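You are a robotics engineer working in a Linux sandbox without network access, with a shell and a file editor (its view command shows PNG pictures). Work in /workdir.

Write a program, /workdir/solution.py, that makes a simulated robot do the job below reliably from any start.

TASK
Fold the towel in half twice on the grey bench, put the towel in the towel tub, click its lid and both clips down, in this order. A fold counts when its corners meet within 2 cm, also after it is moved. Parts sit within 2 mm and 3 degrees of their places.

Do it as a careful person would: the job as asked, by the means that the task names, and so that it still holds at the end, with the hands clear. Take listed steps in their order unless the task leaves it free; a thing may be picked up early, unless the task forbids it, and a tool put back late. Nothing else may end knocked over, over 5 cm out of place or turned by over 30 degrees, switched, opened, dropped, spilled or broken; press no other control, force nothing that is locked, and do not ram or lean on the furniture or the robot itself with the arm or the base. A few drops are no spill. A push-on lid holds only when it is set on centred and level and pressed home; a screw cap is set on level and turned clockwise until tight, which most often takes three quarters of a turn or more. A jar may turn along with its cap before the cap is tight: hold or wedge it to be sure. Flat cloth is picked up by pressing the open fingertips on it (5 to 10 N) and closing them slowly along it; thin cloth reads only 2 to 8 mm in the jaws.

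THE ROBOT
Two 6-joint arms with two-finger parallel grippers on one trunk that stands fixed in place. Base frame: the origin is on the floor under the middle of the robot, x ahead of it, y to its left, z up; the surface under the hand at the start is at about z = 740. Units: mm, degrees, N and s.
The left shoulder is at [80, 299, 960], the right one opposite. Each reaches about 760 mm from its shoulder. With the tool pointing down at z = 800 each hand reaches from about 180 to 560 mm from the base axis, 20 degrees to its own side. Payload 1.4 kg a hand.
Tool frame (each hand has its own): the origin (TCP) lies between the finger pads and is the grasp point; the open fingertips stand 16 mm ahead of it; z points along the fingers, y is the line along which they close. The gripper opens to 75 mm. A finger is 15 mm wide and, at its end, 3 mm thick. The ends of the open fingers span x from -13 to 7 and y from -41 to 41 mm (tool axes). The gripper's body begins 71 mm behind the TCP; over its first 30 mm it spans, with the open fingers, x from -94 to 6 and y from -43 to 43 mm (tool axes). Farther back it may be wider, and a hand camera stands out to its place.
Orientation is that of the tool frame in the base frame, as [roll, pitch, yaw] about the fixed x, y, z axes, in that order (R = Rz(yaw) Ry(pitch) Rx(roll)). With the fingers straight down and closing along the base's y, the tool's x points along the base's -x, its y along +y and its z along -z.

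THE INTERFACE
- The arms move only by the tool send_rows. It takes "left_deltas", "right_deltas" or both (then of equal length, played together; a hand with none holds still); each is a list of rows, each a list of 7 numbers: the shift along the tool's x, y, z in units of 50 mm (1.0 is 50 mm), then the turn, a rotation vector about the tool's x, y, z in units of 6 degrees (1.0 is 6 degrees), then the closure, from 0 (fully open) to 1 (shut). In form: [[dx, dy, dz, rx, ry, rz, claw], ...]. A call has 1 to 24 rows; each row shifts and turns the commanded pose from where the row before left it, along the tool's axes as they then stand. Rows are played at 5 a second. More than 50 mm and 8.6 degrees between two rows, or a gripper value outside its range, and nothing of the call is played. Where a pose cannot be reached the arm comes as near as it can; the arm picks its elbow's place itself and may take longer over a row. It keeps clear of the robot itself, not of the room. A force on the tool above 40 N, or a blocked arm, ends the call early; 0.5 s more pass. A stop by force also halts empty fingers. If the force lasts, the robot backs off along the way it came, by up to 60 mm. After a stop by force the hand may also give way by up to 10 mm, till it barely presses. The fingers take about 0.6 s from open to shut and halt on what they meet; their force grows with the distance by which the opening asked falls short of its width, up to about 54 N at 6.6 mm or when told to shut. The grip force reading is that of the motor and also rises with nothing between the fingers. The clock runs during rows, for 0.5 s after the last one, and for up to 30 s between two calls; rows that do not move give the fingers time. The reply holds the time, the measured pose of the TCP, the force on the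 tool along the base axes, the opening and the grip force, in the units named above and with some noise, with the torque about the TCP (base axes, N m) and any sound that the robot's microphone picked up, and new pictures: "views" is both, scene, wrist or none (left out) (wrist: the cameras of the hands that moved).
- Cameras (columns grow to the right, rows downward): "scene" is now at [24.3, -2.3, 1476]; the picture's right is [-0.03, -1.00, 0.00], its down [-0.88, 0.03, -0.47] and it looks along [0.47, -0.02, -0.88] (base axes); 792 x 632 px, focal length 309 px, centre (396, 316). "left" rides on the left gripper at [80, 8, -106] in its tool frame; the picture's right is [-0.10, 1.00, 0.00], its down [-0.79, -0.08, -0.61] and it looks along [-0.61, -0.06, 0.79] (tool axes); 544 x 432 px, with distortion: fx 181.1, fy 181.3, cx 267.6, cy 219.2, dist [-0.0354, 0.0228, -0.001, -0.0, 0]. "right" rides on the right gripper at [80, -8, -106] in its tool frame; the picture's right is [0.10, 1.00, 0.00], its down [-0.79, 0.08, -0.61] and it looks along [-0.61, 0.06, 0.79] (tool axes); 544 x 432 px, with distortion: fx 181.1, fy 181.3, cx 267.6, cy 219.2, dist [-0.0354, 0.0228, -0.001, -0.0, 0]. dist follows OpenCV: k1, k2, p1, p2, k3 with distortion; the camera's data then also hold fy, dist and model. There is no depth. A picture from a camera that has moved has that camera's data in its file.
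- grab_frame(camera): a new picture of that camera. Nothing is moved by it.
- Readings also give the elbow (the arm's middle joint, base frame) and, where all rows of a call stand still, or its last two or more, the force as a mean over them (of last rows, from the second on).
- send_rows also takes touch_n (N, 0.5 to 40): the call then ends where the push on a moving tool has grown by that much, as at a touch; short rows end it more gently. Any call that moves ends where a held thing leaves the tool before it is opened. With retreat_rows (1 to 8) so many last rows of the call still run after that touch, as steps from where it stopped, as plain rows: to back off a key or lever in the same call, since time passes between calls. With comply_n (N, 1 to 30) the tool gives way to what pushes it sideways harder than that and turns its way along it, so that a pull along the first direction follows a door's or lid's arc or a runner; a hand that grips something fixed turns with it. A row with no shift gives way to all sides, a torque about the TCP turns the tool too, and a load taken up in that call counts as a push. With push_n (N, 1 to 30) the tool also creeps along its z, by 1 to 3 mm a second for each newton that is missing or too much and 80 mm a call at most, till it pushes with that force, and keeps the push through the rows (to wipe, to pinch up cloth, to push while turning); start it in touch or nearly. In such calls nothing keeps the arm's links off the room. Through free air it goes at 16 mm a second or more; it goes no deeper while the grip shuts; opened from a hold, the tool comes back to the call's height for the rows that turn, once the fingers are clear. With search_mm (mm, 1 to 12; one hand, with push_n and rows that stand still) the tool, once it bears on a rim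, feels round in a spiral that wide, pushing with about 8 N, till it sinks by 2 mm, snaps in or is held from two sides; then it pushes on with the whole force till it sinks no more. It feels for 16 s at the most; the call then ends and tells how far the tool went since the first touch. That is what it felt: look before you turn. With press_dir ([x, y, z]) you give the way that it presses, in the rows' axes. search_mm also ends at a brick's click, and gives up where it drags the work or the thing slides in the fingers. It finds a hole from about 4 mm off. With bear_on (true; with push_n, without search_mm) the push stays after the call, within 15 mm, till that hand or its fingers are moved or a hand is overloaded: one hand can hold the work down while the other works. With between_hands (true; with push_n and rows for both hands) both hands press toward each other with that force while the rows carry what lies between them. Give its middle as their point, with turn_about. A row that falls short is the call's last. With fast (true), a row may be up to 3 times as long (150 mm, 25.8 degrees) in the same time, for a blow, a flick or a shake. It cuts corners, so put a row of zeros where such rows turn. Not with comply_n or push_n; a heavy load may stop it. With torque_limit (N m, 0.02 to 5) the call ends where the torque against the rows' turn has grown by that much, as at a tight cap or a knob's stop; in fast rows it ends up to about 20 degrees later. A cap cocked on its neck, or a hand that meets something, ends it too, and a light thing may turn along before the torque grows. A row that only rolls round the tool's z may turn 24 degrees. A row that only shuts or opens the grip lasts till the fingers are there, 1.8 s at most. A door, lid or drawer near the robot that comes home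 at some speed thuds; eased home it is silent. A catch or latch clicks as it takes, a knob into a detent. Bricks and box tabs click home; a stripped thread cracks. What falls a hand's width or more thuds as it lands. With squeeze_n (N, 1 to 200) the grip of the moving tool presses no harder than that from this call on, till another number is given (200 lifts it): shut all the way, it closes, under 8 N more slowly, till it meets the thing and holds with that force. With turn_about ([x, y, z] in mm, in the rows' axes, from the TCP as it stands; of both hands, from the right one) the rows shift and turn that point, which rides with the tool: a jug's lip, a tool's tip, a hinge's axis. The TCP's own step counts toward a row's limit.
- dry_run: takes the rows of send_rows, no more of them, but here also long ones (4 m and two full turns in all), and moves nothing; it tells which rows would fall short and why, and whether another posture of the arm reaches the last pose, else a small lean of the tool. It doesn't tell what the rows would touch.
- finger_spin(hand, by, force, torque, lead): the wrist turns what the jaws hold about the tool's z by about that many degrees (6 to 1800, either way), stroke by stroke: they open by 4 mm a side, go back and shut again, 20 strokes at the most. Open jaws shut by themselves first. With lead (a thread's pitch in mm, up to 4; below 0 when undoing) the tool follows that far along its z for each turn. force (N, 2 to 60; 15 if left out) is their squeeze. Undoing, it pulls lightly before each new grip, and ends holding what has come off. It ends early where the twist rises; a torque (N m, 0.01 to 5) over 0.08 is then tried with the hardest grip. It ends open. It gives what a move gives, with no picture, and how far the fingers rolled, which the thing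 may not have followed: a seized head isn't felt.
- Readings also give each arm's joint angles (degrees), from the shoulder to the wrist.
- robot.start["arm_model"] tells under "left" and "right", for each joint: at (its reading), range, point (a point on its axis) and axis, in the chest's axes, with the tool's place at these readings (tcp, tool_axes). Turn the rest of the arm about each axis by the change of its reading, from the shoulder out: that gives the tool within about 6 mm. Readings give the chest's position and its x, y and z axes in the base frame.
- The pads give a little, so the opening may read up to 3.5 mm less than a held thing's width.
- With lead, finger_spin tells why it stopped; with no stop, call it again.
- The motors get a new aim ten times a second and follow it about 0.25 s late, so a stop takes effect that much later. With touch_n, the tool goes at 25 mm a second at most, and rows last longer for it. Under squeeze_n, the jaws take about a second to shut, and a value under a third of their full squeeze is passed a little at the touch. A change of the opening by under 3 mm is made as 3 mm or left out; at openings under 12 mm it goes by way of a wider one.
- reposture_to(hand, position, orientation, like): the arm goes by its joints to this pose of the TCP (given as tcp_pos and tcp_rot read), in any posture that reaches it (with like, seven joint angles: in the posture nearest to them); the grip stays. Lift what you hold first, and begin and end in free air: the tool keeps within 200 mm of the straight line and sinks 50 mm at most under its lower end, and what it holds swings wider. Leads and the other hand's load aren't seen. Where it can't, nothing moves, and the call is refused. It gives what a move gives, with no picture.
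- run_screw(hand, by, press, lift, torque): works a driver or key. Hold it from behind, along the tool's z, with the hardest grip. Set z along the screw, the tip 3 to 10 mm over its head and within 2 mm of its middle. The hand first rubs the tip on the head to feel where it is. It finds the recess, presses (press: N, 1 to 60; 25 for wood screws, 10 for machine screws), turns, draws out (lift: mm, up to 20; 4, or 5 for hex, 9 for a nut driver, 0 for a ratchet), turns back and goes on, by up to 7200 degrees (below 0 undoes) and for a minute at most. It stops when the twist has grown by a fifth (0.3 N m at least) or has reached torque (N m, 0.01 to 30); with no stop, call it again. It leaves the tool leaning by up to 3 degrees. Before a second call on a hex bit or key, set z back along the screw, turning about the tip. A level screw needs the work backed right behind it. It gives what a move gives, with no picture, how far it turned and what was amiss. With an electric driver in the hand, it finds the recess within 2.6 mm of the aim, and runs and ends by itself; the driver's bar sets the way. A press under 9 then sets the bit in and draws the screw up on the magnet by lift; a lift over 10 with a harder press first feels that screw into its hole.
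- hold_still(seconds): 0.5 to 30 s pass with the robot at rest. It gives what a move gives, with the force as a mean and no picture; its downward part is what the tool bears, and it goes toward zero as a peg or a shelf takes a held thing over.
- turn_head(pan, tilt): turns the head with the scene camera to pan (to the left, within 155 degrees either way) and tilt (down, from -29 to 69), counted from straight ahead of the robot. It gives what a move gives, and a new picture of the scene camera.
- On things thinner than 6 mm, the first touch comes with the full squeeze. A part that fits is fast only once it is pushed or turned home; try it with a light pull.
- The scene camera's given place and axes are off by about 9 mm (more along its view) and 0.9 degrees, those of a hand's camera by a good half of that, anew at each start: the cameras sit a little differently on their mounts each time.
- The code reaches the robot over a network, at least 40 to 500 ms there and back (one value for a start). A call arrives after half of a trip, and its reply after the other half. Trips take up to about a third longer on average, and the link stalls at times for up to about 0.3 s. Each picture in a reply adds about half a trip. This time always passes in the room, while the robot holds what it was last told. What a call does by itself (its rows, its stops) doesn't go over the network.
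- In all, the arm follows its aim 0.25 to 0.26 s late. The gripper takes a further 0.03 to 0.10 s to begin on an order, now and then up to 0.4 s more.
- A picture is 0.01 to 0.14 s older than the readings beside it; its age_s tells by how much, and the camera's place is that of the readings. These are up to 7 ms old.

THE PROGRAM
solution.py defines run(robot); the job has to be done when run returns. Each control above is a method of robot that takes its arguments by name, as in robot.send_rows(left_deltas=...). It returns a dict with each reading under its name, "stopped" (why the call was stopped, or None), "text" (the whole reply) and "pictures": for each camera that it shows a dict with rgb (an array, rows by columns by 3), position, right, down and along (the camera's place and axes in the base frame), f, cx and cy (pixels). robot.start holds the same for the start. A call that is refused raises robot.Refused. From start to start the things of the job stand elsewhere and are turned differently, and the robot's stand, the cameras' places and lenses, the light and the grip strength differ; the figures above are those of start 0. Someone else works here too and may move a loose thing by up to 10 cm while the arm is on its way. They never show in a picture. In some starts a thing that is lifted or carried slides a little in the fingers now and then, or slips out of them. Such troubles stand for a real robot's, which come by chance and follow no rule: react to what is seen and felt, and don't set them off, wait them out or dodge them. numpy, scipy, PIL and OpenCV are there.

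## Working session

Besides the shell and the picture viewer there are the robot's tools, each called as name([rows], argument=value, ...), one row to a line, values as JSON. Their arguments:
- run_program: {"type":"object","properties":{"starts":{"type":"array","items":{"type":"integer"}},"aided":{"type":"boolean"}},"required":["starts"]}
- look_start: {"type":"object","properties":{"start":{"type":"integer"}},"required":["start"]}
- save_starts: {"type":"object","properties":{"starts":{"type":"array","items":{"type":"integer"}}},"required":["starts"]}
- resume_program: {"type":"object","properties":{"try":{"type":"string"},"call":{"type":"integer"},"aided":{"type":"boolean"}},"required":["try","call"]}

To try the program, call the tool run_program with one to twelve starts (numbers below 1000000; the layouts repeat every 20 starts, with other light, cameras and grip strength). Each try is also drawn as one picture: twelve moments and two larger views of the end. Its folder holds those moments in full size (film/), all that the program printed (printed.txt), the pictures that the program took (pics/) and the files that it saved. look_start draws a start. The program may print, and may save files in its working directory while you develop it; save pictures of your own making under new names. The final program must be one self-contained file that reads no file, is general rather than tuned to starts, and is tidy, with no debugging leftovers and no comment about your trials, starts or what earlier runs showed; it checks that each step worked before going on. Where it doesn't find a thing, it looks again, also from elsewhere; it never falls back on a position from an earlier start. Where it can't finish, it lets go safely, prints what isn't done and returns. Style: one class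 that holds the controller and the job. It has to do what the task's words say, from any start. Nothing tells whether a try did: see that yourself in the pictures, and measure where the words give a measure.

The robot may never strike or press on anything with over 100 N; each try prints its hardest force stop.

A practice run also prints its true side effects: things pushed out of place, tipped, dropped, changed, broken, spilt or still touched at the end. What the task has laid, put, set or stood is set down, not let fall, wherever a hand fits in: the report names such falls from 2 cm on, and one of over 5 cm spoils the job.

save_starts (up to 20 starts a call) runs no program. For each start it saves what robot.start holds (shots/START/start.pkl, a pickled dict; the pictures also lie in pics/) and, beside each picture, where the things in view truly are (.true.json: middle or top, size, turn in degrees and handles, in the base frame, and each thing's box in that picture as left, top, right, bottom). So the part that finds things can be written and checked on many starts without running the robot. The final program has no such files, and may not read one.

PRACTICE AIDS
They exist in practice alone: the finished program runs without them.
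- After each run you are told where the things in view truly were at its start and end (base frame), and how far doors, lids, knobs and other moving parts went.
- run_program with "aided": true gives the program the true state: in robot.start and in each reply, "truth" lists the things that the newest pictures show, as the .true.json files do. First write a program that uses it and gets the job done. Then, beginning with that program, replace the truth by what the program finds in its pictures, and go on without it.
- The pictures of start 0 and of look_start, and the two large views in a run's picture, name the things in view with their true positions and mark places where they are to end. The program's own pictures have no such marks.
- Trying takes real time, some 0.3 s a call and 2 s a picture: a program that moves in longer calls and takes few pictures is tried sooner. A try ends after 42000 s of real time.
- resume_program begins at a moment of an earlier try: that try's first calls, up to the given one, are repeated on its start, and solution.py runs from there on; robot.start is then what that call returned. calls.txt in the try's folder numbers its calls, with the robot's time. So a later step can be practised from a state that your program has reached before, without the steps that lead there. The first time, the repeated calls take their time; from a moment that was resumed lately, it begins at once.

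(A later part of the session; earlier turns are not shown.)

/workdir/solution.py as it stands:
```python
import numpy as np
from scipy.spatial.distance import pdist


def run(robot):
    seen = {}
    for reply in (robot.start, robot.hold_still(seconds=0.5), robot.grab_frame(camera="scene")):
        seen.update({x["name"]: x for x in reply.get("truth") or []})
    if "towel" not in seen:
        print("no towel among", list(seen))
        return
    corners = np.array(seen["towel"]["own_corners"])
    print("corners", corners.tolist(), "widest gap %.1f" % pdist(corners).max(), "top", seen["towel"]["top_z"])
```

resume_program(try="119_start9168", call=120, aided=true)

```text
start 9168: the program ran to its end; ended at 296 s after 2 calls; force stops 0; side effects: none; picture: runs/128_start9168/film.png
truly, at the start (base frame, mm): towel middle [413.0, -111.0, 742.0], its own corners [[268.0, -286.0, 743.0], [549.0, -289.0, 741.0], [564.0, 62.0, 741.0], [269.0, 67.0, 741.0]], 94% lying open; grey bench top [469.0, 300.0, 740.0], turned -90.0 degrees; towel tub top [602.0, 266.0, 744.0], turned -3.0 degrees; towel tub middle [602.0, 266.0, 769.0], turned -3.0 degrees; blue tub lid middle [335.0, 210.0, 758.0], turned -97.0 degrees; right tub clip middle [319.0, 79.0, 754.0], turned to 99.9 degrees (shut 0.0, open 100.0); left tub clip middle [351.0, 342.0, 754.0], turned to 99.9 degrees (shut 0.0, open 100.0); crumpled t-shirt middle [372.0, 495.0, 770.0], its own corners (two of the hem, then the upper outer ends) [[295.0, 515.0, 742.0], [361.0, 466.0, 744.0], [360.0, 409.0, 741.0], [317.0, 584.0, 741.0]], the middle of its top edge [471.0, 470.0, 749.0], 18% lying open
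truly, at the end (base frame, mm): towel middle [611.0, 261.0, 748.0], its own corners [[528.0, 331.0, 749.0], [525.0, 330.0, 745.0], [531.0, 328.0, 751.0], [530.0, 332.0, 750.0]], 26% lying open; grey bench top [469.0, 300.0, 740.0], turned -90.0 degrees; towel tub top [596.0, 262.0, 744.0], turned -4.0 degrees; towel tub middle [596.0, 262.0, 769.0], turned -4.0 degrees; blue tub lid middle [596.0, 262.0, 808.0], turned -4.0 degrees; crumpled t-shirt middle [372.0, 495.0, 770.0], its own corners (two of the hem, then the upper outer ends) [[295.0, 515.0, 742.0], [361.0, 466.0, 744.0], [360.0, 409.0, 741.0], [317.0, 584.0, 741.0]], the middle of its top edge [471.0, 470.0, 749.0], 18% lying open; folded orange t-shirt middle [372.0, 785.0, 771.0], turned -89.0 degrees; folded orange t-shirt middle [381.0, 778.0, 750.0], turned -91.0 degrees; left tub clip middle [476.0, 270.0, 785.0], turned to -0.0 degrees (shut 0.0, open 100.0)
truly, parts that move: right tub clip turns from 0 (shut) to 100 (open) degrees: 99.9 at the start, -0 to 99.9 on the way, -0 at the end; left tub clip turns from 0 (shut) to 100 (open) degrees: 99.9 at the start, -0 to 99.9 on the way, -0 at the end
corners [[528.0, 331.0, 749.0], [525.0, 330.0, 745.0], [531.0, 328.0, 751.0], [530.0, 332.0, 750.0]] widest gap 8.7 top 759.0
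```

resume_program(try="119_start9189", call=135, aided=true)

```text
start 9189: the program ran to its end; ended at 307 s after 2 calls; force stops 0; side effects: none; picture: runs/129_start9189/film.png
truly, at the start (base frame, mm): towel middle [477.0, -39.0, 742.0], its own corners [[327.0, -210.0, 743.0], [607.0, -221.0, 741.0], [634.0, 129.0, 741.0], [339.0, 143.0, 741.0]], 94% lying open; grey bench top [519.0, 400.0, 740.0], turned -90.0 degrees; towel tub top [657.0, 331.0, 744.0], turned -100.0 degrees; towel tub middle [657.0, 331.0, 769.0], turned -100.0 degrees; blue tub lid middle [384.0, 353.0, 758.0], turned -88.0 degrees; right tub clip middle [388.0, 221.0, 754.0], turned to 99.9 degrees (shut 0.0, open 100.0); left tub clip middle [380.0, 486.0, 754.0], turned to 99.9 degrees (shut 0.0, open 100.0); crumpled t-shirt middle [422.0, 595.0, 770.0], its own corners (two of the hem, then the upper outer ends) [[345.0, 615.0, 742.0], [411.0, 566.0, 744.0], [410.0, 509.0, 741.0], [367.0, 684.0, 741.0]], the middle of its top edge [521.0, 570.0, 749.0], 18% lying open
truly, at the end (base frame, mm): towel middle [653.0, 292.0, 747.0], its own corners [[734.0, 365.0, 748.0], [734.0, 364.0, 745.0], [736.0, 359.0, 752.0], [739.0, 361.0, 750.0]], 26% lying open; grey bench top [519.0, 400.0, 740.0], turned -90.0 degrees; towel tub top [661.0, 309.0, 744.0], turned -102.0 degrees; towel tub middle [661.0, 309.0, 769.0], turned -102.0 degrees; blue tub lid middle [661.0, 309.0, 808.0], turned -102.0 degrees; crumpled t-shirt middle [422.0, 595.0, 770.0], its own corners (two of the hem, then the upper outer ends) [[345.0, 615.0, 742.0], [411.0, 566.0, 744.0], [410.0, 509.0, 741.0], [367.0, 684.0, 741.0]], the middle of its top edge [521.0, 570.0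, 749.0], 18% lying open; folded orange t-shirt middle [422.0, 885.0, 771.0], turned -89.0 degrees; folded orange t-shirt middle [431.0, 878.0, 750.0], turned -91.0 degrees
truly, parts that move: right tub clip turns from 0 (shut) to 100 (open) degrees: 99.9 at the start, -0 to 99.9 on the way, -0 at the end; left tub clip turns from 0 (shut) to 100 (open) degrees: 99.9 at the start, -0 to 99.9 on the way, -0 at the end; mailer right front ear turns from 90 (shut) to 0 (open) degrees: -0 at the start, -0 to -0 on the way, -0 at the end; mailer front wall turns from 90 (shut) to 0 (open) degrees: 0 at the start, 0 to 0 on the way, 0 at the end
corners [[734.0, 365.0, 748.0], [734.0, 364.0, 745.0], [736.0, 359.0, 752.0], [739.0, 361.0, 750.0]] widest gap 8.8 top 759.0
```

```bash
cd /workdir/dev; cp clean_119.py ../solution.py; md5sum ../solution.py clean_119.py; cat /workdir/runs/119_start9063/printed.txt; ls /workdir/runs/119_start9063/pics/*.png | xargs -n1 basename | tr '\n' ' '; echo; sed -n 55,100p /workdir/runs/119_start9063/calls.txt | tr '\n' ';'
```

```text
b23cb3bb0662c5f7a26fbd92dfb0fe79  ../solution.py
b23cb3bb0662c5f7a26fbd92dfb0fe79  clean_119.py
The towel lies folded in the tub, and the lid and both clips are down.
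000_left.png 000_right.png 000_scene.png 002_scene.png 005_left.png 006_right.png 013_left.png 014_right.png 016_left.png 017_right.png 020_left.png 023_left.png 024_right.png 032_right.png 041_right.png 043_right.png 047_right.png 052_right.png 060_right.png 061_scene.png 063_left.png 078_left.png 080_scene.png 082_scene.png 088_scene.png 090_left.png 095_scene.png 096_scene.png 098_left.png 100_left.png 104_left.png 105_scene.png 107_left.png 108_scene.png 113_left.png 114_scene.png 116_left.png 118_left.png 121_left.png 131_right.png 143_left.png 145_left.png 147_left.png 
55 136.2 s send_rows;56 141.8 s send_rows;57 144.5 s send_rows;58 146.9 s send_rows;59 147.0 s grab_frame;60 151.3 s send_rows;61 151.4 s grab_frame;62 153.7 s send_rows;63 153.8 s grab_frame;64 159.5 s send_rows;65 161.2 s send_rows;66 165.5 s send_rows;67 169.3 s send_rows;68 169.4 s grab_frame;69 174.8 s send_rows;70 174.8 s grab_frame;71 177.9 s send_rows;72 180.5 s send_rows;73 185.5 s send_rows;74 185.6 s grab_frame;75 185.8 s grab_frame;76 191.7 s send_rows;77 191.8 s grab_frame;78 194.7 s send_rows;79 194.8 s grab_frame;80 200.3 s send_rows;81 201.0 s send_rows;82 201.1 s grab_frame;83 201.3 s grab_frame;84 202.4 s send_rows;85 202.5 s grab_frame;86 202.6 s grab_frame;87 203.7 s send_rows;88 205.3 s send_rows;89 206.9 s send_rows;90 208.7 s send_rows;91 208.7 s grab_frame;92 208.9 s grab_frame;93 213.2 s send_rows;94 213.3 s grab_frame;95 216.2 s send_rows;96 216.2 s grab_frame;97 220.1 s send_rows;98 220.2 s grab_frame;99 221.9 s send_rows;100 227.1 s send_rows;
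```

```bash
cd /workdir/dev; cat job.py | sed -n 1,420p
```

```text
    # ---- Finding things ----

    def spot_lid(self, view, height, doubt=None):
        """Take the lid's rough place from its blue outline, and its turn from its yellow clips.

        The robot's trunk may hide its near part, so it is measured from its far edge."""
        outlines = self.outlines(view, "blue", height + 10)
        if not outlines or not 0.25 < area(outlines[0]) / (LID_SIZE[0] * LID_SIZE[1]) < 1.4:
            return False
        centre, yaw, (depth, _) = box_round(outlines[0])
        centre = (centre + toward(yaw) * min(0, depth - LID_SIZE[1]) / 2)[:2]
        cam, yellow = self.camera(view), tint(view["image"], "yellow").clip(0, 1)
        clips = np.array([(side * x, y, 0) for side in (-1, 1) for x in range(110, 155, 4) for y in (-20, 0, 20)])
        yaw = max((yaw, yaw + 90), key=lambda a: sample(
            yellow, project(cam, clips @ turned(Z * a).T + over(centre, height + 12))).sum())
        self.suppose("lid", (*centre, height, 0, 0, yaw), doubt)
        return True

    def find_lid(self, view, height=0.0):
        return self.spot_lid(view, height) and self.refine(view, ("lid",), (5, 3, 2, 2))

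    def find_closed_lid(self, view):
        return self.find_lid(view, SEAT)

    def find_fallen_lid(self, view):
        """Find the lid at any height and lean, as on the tub's rim."""
        return (self.spot_lid(view, TUB_HEIGHT / 2, (40, 40, 30, 15, 15, 15))
                and self.refine(view, ("lid",), (12, 8, 6, 4, 3, 2, 2), 0.35))

    def find_tub(self, view):
        """Find the white tub by its thin pale rim, with a darker wall below it, away from the lid and the towel."""
        cell, half = 2.5, 64
        grey = cv2.GaussianBlur(view["image"].min(2), (0, 0), 0.6)
        soft = cv2.GaussianBlur(view["image"], (0, 0), 0.8)
        clear = cv2.dilate(np.maximum(tint(soft, "blue"), tint(soft, "green")), np.ones((7, 7))) < 1
        palest = np.clip((grey / cv2.dilate(grey + 1, np.ones((11, 11))) - 0.8) / 0.12, 0, 1) * (grey > 90) * clear
        thin = np.clip(grey - cv2.GaussianBlur(grey, (0, 0), 1.6), 0, 8) * palest
        grid = np.stack(np.broadcast_arrays(*np.ogrid[150:1000:cell, -450:750:cell], BENCH + TUB_HEIGHT), -1)
        rim, wall = project(self.camera(view), [grid, grid - Z * 20])
        darker = 1 - sample(grey, wall) / (sample(grey, rim) + 1)
        plan = np.float32(sample(thin, rim) * np.clip(0.5 + 10 * darker, 0, 1))
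        best, place = 1.2, None
        for yaw in np.arange(-45, 135, 2.0):
            ring = (rounded_rectangle(*TUB_RIM)[0] @ turned(Z * yaw).T)[:, 1::-1] / cell + half
            blank = np.zeros((2 * half + 1,) * 2, np.uint8)
            shape = cv2.polylines(blank, [np.int32(ring * 16)], True, 255, 1, cv2.LINE_AA, 4)
            shape = shape.astype(np.float32) / float(shape.sum())
            _, score, _, (j, i) = cv2.minMaxLoc(cv2.filter2D(plan, -1, shape - cv2.GaussianBlur(shape, (0, 0), 3)))
            if score > best:
                best, place = score, np.r_[grid[i, j, :2], yaw]
        if place is None:
            return False
        self.suppose("tub", place)
        return self.refine(view, ("tub",), (3, 2, 1.5), 0.58)

    def find_towel(self, view):
        """Keep the towel's outline in this picture, also as a landmark for the hands' cameras."""
        found = patches(view, "green")
        if not found:
            return False
        outline = ndimage.gaussian_filter1d(found[0].astype(float), 3, axis=0, mode="wrap")
        chosen = np.linspace(1, len(outline) - 2, 90).astype(int)
        normals = unit(outline[chosen + 1] - outline[chosen - 1])[:, ::-1] * [-1, 1]
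        pixels, good = colour_edges(view, outline[chosen], normals, 2, "green")
        self.tracing = view, pixels[good], normals[good]
        return good.sum() > 10

    def look_for(self, *things):
        """Find these things with the head's camera, turning the head where one is not seen."""
        ahead = np.array(self.robot.start["head pan, tilt"], float)
        for k, turn in enumerate(((0, 0), (20, -8), (-20, -8), (0, 6), (0, -16))):
            if k:
                pan, tilt = np.clip(ahead + turn, (-150, 0), (150, 68)).tolist()
                self.reply = self.robot.turn_head(pan=pan, tilt=tilt)
            view = self.view("scene")
            things = [name for name in things if not getattr(self, "find_" + name)(view)]
            if not things:
                return
        raise RuntimeError("cannot find the " + " or the ".join(things))

    def find_bench_end(self, view, near, reach, yaws):
        """Find the bench's right end, within reach of a point on its top, as a long line where the picture darkens."""
        cam, offsets = self.camera(view), np.arange(-10.0, reach)
        soft = cv2.GaussianBlur(view["image"], (0, 0), 0.7)
        shade, bare = np.log(soft.min(2) + 10), np.float32(cv2.dilate(tint(soft, "green"), np.ones((7, 7))) < 1)
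        best, bench = 0.06, None
        for yaw in yaws:
            grid = near + np.arange(-150, 200, 5)[:, None, None] * toward(yaw) + offsets[:, None] * toward(yaw - 90)
            pixels = project(cam, grid)
            drop = -ndimage.gaussian_filter1d(sample(shade, pixels), 1.2, axis=1, order=1)
            votes = np.sqrt(drop.clip(0)) * sample(bare, pixels) * in_picture(cam, pixels)
            (offset,), (strength,) = peak(votes.mean(0, keepdims=True), offsets, 3)
            if strength > best:
                beyond = max(0, (cam["p"] - near) @ toward(yaw - 90) - offset)
                side_face = beyond * BENCH_THICKNESS / (cam["p"][2] - BENCH)
                best, bench = strength, (near + toward(yaw - 90) * (offset - side_face), yaw)
        self.bench = bench or self.bench
        return bench is not None

    def spot(self, x, inset, height=0.0):
        """The point so far ahead of the robot and so far in from the bench's right end."""
        end, yaw = self.bench
        return over(end + toward(yaw) * (x - end[0]) + toward(yaw + 90) * inset, height)

    def place_of(self, points):
        """The reverse of spot."""
        end, yaw = self.bench
        return (points - end) @ turned(Z * yaw) + X * end[0]

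    def near_limit(self):
        """How near to the robot the fingertips may work; the bench reaches at least as near as the lid does."""
        return max(NEAREST, self.homes["lid"][0][0] - LID_SIZE[1] / 2)

    def lid_outline(self):
        """The places on the bench of the corners of the lid and of its open clips."""
        lid, R = self.lid_pose()
        corners = [(a * x, b * y, 0) for a in (-1, 1) for b in (-1, 1)
                   for x, y in (CLIP_END, np.array(LID_SIZE[:2]) / 2)]
        return self.place_of(corners @ R.T + lid)

    def see_towel(self, view, height=2.0):
        """All of the towel's outline that a picture shows; the fingertips' place where it shows none."""
        return np.concatenate(self.outlines(view, "green", height) or [[over(view["p"], height)]])

    def see_side(self, view, height=2.0):
        """The two corners of the towel on the camera's side of a hand, first the one toward the hand's y."""
        return corners_of(self.see_towel(view, height), heading(self.pose(view["name"])[1][:, 0]))[1:3]

    def survey(self):
        """Find everything, and learn how the cameras and the arms are off from seeing it three ways."""
        first_views = [self.view(hand, self.robot.start["pictures"][hand]) for hand in HANDS]
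        self.park(*HANDS)
        self.look_for("lid", "tub", "towel")
        for view in first_views:
            self.refine(view, ("lid", "towel"), (40, 25, 15, 8, 4, 2), 0.1)
        self.homes = dict(lid=self.lid_pose(), tub=self.tub_pose())

    # ---- The towel ----

    def press(self, **points):
        """Press the open fingertips on the cloth at these points."""
        self.move(15, **{hand: [dict(force=NO_FORCE), dict(p=over(self.aim[hand]["p"], 13)), dict(p=p + Z * 12),
                                dict(p=p + Z * 5), dict(p=p), dict(force=-Z * PINCH_FORCE)]
                         for hand, p in points.items()})

    def pinch(self, *hands):
        """Close the pressing fingertips in small steps, and from rest at the last, so that the cloth is not jerked."""
        widest = self.aim[hands[0]]["opening"]
        steps = np.linspace(widest, 0, int(widest / 3.3), endpoint=False)[1:]
        self.move(**{hand: [dict(p=self.aim[hand]["p"] + Z * 0.6 * (1 - k % 2), opening=opening)
                            for k, opening in enumerate([*steps, steps[-1], steps[-1], 0])] for hand in hands})

    def pinch_place(self, hand):
        """Where on the towel's midline this hand pinches, and the midline's heading from there."""
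        middle = self.sides[hand].mean(0)
        inward = heading(np.mean(list(self.sides.values()), (0, 1)) - middle)
        return over(middle + toward(inward) * self.insets[hand], 1), inward

    def hover(self, **rolls):
        """Bring these hands over their sides of the towel, so rolled. Gives their views."""
        goals = {}
        for hand, roll in rolls.items():
            p, inward = self.pinch_place(hand)
            yaw = min(inward + PINCH_SKEW, self.swing(hand, p) + WRIST_TURN - 2)
            goals[hand] = dict(self.waypoint(hand, p + Z * 50, yaw, 0, roll), opening=PINCH_OPENING)
        self.travel(**goals)
        return {hand: self.view(hand) for hand in rolls}

    def keep_side(self, view):
        """Keep the corners on a hand's side of the towel, and how much of its length lies in wrinkles there."""
        corners = self.sides[view["name"]] = self.see_side(view)
        along = heading(corners[0] - corners[1])
        back, forth = extent(self.see_towel(view), corners.mean(0) - toward(along + 90) * PINCH_INSETS[0], along, 12)
        self.slack[view["name"]] = TOWEL[0] - np.fmax(forth - back, np.linalg.norm(corners[0] - corners[1]))

    def see_sides(self, **rolls):
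        for view in self.hover(**rolls).values():
            self.keep_side(view)

    def approach_towel(self):
        """Bring the hands over the open towel, set their cameras by its outline, and find the bench's end."""
        for _ in range(3):
            corners = corners_of(self.see_towel(self.tracing[0]), 0)
            self.sides = {"right": corners[:2], "left": corners[2:]}
            if area(corners) > 0.75 * TOWEL[0] * TOWEL[1]:
                views = self.hover(left=0, right=0)
                if all(self.refine(view, ("towel",), (25, 15, 8, 4, 2), 0.15) for view in views.values()):
                    for view in views.values():
                        self.keep_side(view)
                    near, yaws = over(self.sides["right"].mean(0), 0), np.arange(-10, 10.1, 0.25)
                    if any(self.find_bench_end(view, near, 180, yaws) for view in (views["right"], self.tracing[0])):
                        return
            self.park(*HANDS)
            self.look_for("towel")
        raise RuntimeError("the towel does not lie open near the bench's end")

    def drag_towel(self, hand, p, shift):
        """Drag the open towel under the fingertips from p by this shift, while the other hand makes room."""
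        place, inward = self.pinch_place(hand)
        above = place + Z * 70
        R = self.attitude(hand, [above, p + Z * 70, p + shift + Z * 30], inward + 90 * SIDE[hand])
        paths = {other: dict(p=self.aim[other]["p"] + (-30, 140 * SIDE[other], 60)) for other in HANDS}
        paths[hand] = [dict(p=above, R=R, opening=FULL_OPENING), dict(p=p + Z * 70)]
        self.move(40, 8, hold=1, **paths)
        self.move(12, **{hand: [dict(p=p + Z * 10), dict(p=p), dict(force=-Z * 3),
                                dict(force=unit(shift) * 2.5 - Z * 3), dict(p=p + shift),
                                dict(force=NO_FORCE), dict(p=p + shift + Z * 30)]})
        self.move(40, **{hand: dict(p=above)})

    def draw_near(self):
        """Drag the towel by its near hem where it lies too far off."""
        near, far = np.mean([self.sides["right"], self.sides["left"][::-1]], 0)
        p = over(near + unit(far - near) * 25, 1)
        stroke = min((near[0] + far[0]) / 2 - TOWEL_REACH, p[0] - self.near_limit())
        if stroke > 30:
            self.drag_towel("right", p - Y * 20, -X * stroke)
            self.sides = {hand: side - X * (stroke - 12) for hand, side in self.sides.items()}
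            self.see_sides(left=0, right=0)

    def can_drag(self, hand, p):
        """Whether the hand reaches this point on the bench, with the arm clear of the robot's trunk."""
        return p[0] > NEAREST - 5 and abs(self.swing(hand, p)) < 58 and self.reaches(hand, p + Z * 70, facing(0, 40))

    def smooth(self, side):
        """Draw the wrinkles out of one side of the towel by dragging its far or its near hem outward.

        The towel trails toward that side, so the left one is steered clear of the lid and the tub."""
        (middle, inward), slack = self.pinch_place(side), self.slack[side]
        ahead, middle = toward(inward + 90 * SIDE[side]), middle + toward(inward) * 70
        for hand in sorted(HANDS, key=lambda hand: hand != side):
            for outward in (ahead, -ahead) if middle[0] < TOWEL_REACH + 20 else (-ahead, ahead):
                p, shift = middle + outward * ((TOWEL[0] - slack) / 2 - 25), outward * min(slack + 18, 50)
                if self.can_drag(hand, p + shift):
                    self.drag_towel(hand, p, shift + toward(inward) * 8 * (side == "left"))
                    self.sides[side] += outward * 20
                    return
        raise RuntimeError(f"cannot reach the hems to smooth the towel's {side} side")

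    def see_pinch(self, hand):
        """How long the towel is where the fingertips stand, how far along the hand's y its middle lies from them,
        and how deep a notch its side has there."""
        tip, view = self.pose(hand)[0], self.view(hand)
        height = tip[2] - BENCH - 1
        corners, outline = self.see_side(view, height), self.see_towel(view, height)
        along = heading(corners[0] - corners[1])
        back, forth = extent(outline, tip, along, 12)
        lanes, outward = tip + toward(along) * np.arange(-20, 21, 2)[:, None], toward(along + 90)
        hem = np.array([p + outward * extent(outline, p, along + 90, 4)[1] for p in lanes])
        hem = hem[np.isfinite(hem[:, 0])]
        behind_clip = tint(sample(view["image"], project(self.camera(view), hem + outward * 5)), "yellow") > 0.5
        return forth - back, (back + forth) / 2, max((corners.mean(0) - hem[~behind_clip]) @ outward, default=0)

    def press_midline(self, *hands):
        """Press the fingertips on the towel's midline, and set them down anew where they are seen to be off it."""
        points = {hand: self.pinch_place(hand)[0] for hand in hands}
        for _ in range(4):
            if points:
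                self.press(**points)
                seen = {hand: self.see_pinch(hand) for hand in points}
                points = {hand: over(points[hand] + self.aim[hand]["R"][:, 1] * np.clip(off, -20, 20), 1)
                          for hand, (length, off, _) in seen.items() if abs(off) > 1.2 and abs(length - TOWEL[0]) < 35}

    def pinch_midline(self):
        """Pinch up the towel half way along its left and its right side, in pleats that run straight to the hem.

        A hand that gathers too much of one half has dragged it with the lower fingertip: it is rolled the other way.
        A pleat that draws a notch into the hem would form again, so it is pinched anew farther in or out."""
        rolls, free = dict(left=-0.6, right=0.0), list(HANDS)
        for attempt in range(12):
            for _ in range(3):
                side = max(free, key=self.slack.get)
                if self.slack[side] > 9:
                    for hand in set(HANDS) - set(free):
                        self.release(hand, opening=55, lift=50)
                        free.append(hand)
                    self.smooth(side)
                    self.see_sides(**rolls)
            self.press_midline(*free)
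            self.pinch(*free)
            for hand in list(free):
                length, off, notch = self.see_pinch(hand)
                rolls[hand] -= np.clip(np.nan_to_num(off) / 7, -1.1, 1.1) * 0.8 ** attempt
                if self.opening(hand) > PLEAT and length > TOWEL[0] - PINCH_OPENING - 4 and abs(off) < 4 + attempt / 4:
                    if notch < DEEPEST_NOTCH[hand] + attempt / 2:
                        free.remove(hand)
                    else:
                        self.insets[hand] = sum(PINCH_INSETS) - self.insets[hand]
            if not free:
                return
            self.release(*free, opening=55, lift=50)
            self.see_sides(**{hand: rolls[hand] for hand in free})
        raise RuntimeError("cannot pinch up the middle of the towel")

    def first_fold(self):
        """Lift the towel by its midline, so that its halves hang together, and lay it down as a strip."""
        self.approach_towel()
        self.draw_near()
        self.pinch_midline()
        tips = {hand: self.place_of(self.pose(hand)[0]) for hand in HANDS}
        insets = {"right": self.insets["right"] + 1.5 - OVERHANG[2]}
        insets["left"] = insets["right"] + np.linalg.norm(tips["left"] - tips["right"])
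        start = self.near_limit()

        def at(hand, x, height, inset=None):
            p = self.spot(x, insets[hand] if inset is None else inset, height)
            return self.waypoint(hand, p, self.bench[1] - 90 * SIDE[hand])

        self.move(20, hold=1, **{hand: [dict(force=NO_FORCE), at(hand, x, 90, inset), at(hand, x - 25, 150, inset),
                                        at(hand, start, 155)] for hand, (x, inset, _) in tips.items()})
        descent = (15, 133), (65, 108), (163, 10), (173, 8)
        self.move(14, **{hand: [at(hand, start + x, height) for x, height in descent] for hand in HANDS})
        self.move(15, hold=1, **{hand: [dict(opening=30), {}, at(hand, start + 203, 14), at(hand, start + 203, 60)]
                                 for hand in HANDS})
        self.layers, self.hems = 2, (np.array([start + 110, -OVERHANG[2], 0]), 0)
        self.park("left")
        self.see_folded()

    def see_folded(self):
        """Check the folded towel's size, and keep the place and turn of its hems. Gives the place of its middle."""
        hems, expected = self.hems
        x, inset, _ = hems + toward(expected + 90) * 50
        lookout = self.waypoint("right", self.spot(x + 25, inset, 110), self.bench[1])
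        self.travel(right=dict(lookout, opening=FULL_OPENING))
        view = self.view("right")
        self.find_bench_end(view, self.spot(x, 4), 20, [self.bench[1]])
        middle, turn, size = box_round(self.place_of(self.see_towel(view, 1.5 * self.layers)))
        turn = expected + 45 + wrapped(turn + 90 * (size[0] > size[1]) - expected - 45, 180)
        width, length = sorted(size)
        stagger = 0 if self.layers == 2 else length - PACKET_LENGTH
        self.hems = middle + toward(turn + 90) * (stagger - length / 2), turn
        droops = self.hems[0][1] < -10
        if abs(width - TOWEL[0] / 2) > 28 or not (0.6 if droops else 0.84) < length * self.layers / 2 / TOWEL[1] < 1.16:
            raise RuntimeError("the corners of the towel do not meet")
        return middle

    def slide_folded(self, start, end, first_yaw, last_yaw):
        """Slide the folded towel under the fingertips from one place to another, while the hand turns."""
        start, end = (self.spot(*place[:2], 1.5 * self.layers) for place in (start, end))
        way = [dict(p=p, R=facing(self.bench[1] + yaw))
               for p, yaw in zip(np.linspace(start, end, 3), np.linspace(first_yaw, last_yaw, 3))]
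        drag = unit(end - start) * SLIDE_FORCE / 2 / (1 + abs(last_yaw - first_yaw) / 45)
        self.move(20, 8, right=[dict(way[0], p=start + Z * 50), dict(p=start + Z * 15)])
        self.move(8, right=[way[0], dict(force=-Z * SLIDE_FORCE), dict(force=drag - Z * SLIDE_FORCE), *way[1:], {},
                            dict(force=NO_FORCE), dict(p=end + Z * 24)])

    def slide_to_edge(self, overhang):
        """Slide the folded towel until its hems, on average, overhang the bench's end so far, and square to it."""
        for _ in range(3):
            hems, turn = self.hems
            if abs(hems[1] + overhang) < 3.5 and abs(turn) < 4:
                return
            behind = max(overhang, -hems[1]) + FULL_OPENING / 2 + 16
            self.slide_folded(hems + toward(turn + 90) * behind - X * 5, (hems[0] - 5, behind - overhang + 1), turn, 0)
            self.see_folded()

    def hem_way(self, *places, turn=0.0):
        """Waypoints for the hand that holds the hems, from places on the bench with a height and a roll each."""
        return [self.waypoint("right", self.spot(x, inset, height), self.bench[1] + turn, self.hem_tilt, roll)
                for x, inset, height, roll in places]

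    def take_hems(self):
        """Grip all layers by their faces where they overhang the bench, and lift them a little.

        Too thin a grip means too little overhang; too thick a one, crumpled hems or the bench's edge in the jaws.
        Gives how far ahead the hand is, and where it holds, from the middle of the hems."""
        overhang, inset, (thinnest, thickest) = OVERHANG[self.layers], -4.0, THICKNESS[self.layers]

        def holds_all():
            return thinnest < self.opening("right") < thickest

        for height in (2, 0, -2, 2, 0):
            self.slide_to_edge(overhang)
            hems, turn = self.hems
            x, yaw = hems[0] + HEM_GRIP[self.layers], self.bench[1] + turn
            p, outside = self.spot(x, inset, height), self.spot(x, -37, height)
            R = self.attitude("right", [p, outside], yaw, 15, 55)
            self.move(35, 8, right=[dict(p=outside + Z * 60, R=R, opening=FULL_OPENING), dict(p=outside)])
            closing = [dict(p=p - Z * opening / 30, opening=opening) for opening in (60, 48, 36, 24)]
            self.move(10, right=[dict(p=p - Z * 2), {}, *closing])
            self.move(hold=4, squeeze=HEM_SQUEEZE, right=dict(opening=0))
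            hold = (self.place_of(self.pose("right")[0]) - hems) @ turned(Z * turn)
            self.hem_tilt = np.degrees(np.arcsin(R[:, 2] @ toward(yaw)))
            if holds_all() and self.move(18, right=self.hem_way((x, 0, 25, 50))) and holds_all():
                return x, hold
            overhang, inset = np.add((-hems[1], inset), (4, 0.5) if self.opening("right") < thickest else (-4, -3))
            self.move(10, right=[dict(p=p + Z * 4, R=R), dict(opening=30), {}, dict(p=outside)])
            self.see_folded()
        raise RuntimeError("cannot grip all layers of the folded towel")

    def carry_hems(self, way, step=16, hold=0):
        if self.opening("right") < EMPTY or not self.move(step, hold=hold, right=way):
            raise RuntimeError("the towel slipped from the fingers")

    def second_fold(self):
        """Lift the strip's right end, which draws its left end near, and lay the one on the other.

        The held end is first set down beyond the other, where it shows how far it reaches from the fingers.
        Its corner stands up unevenly, so what is seen sideways counts by half; gripped higher, it reaches farther."""
        x, (ahead, depth, raised) = self.take_hems()
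        hanging = self.hem_way((x, 0, 200, 10), (x, 45, 165, 0))
        self.carry_hems(self.hem_way((x, 12, 80, 30), (x, 5, 160, 15)) + hanging, hold=1)
        outline = self.place_of(self.see_towel(self.view("right")))
        middle, turn, size = box_round(outline[outline[:, 1] > outline[:, 1].max() - 80])
        axes, goal = turned(Z * turn), np.array([ahead, size[1] / 2 - depth, 0])

        def way(shift, *places):
            return self.hem_way(*[(*(middle + axes @ (goal + shift + Y * along))[:2], height, roll)
                                  for along, height, roll in places], turn=turn)

        def see_corner():
            outline = (self.place_of(self.see_towel(self.view("right"), 4)) - middle) @ axes
            end = extent(outline, -X * 68, 90, 60)[1]
            return np.array([extent(outline, Y * (end - 5), 0, 10)[0], end, 0])

        approach = (-95, 135, -15), (-45, 90, -28), (-34, 68, -30)
        landing = (-14, 42, -30), (-5, 24, -26), (0, 13, -20)
        self.carry_hems(way(Y * 18, *approach, *landing), hold=1)
        reach = see_corner() - Y * 18 - X * RAISED_CORNER
        self.carry_hems(way(0, (-15, 70, -30), (-95, 160, -15)) + hanging + way(Y * -6, *approach), hold=1)
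```

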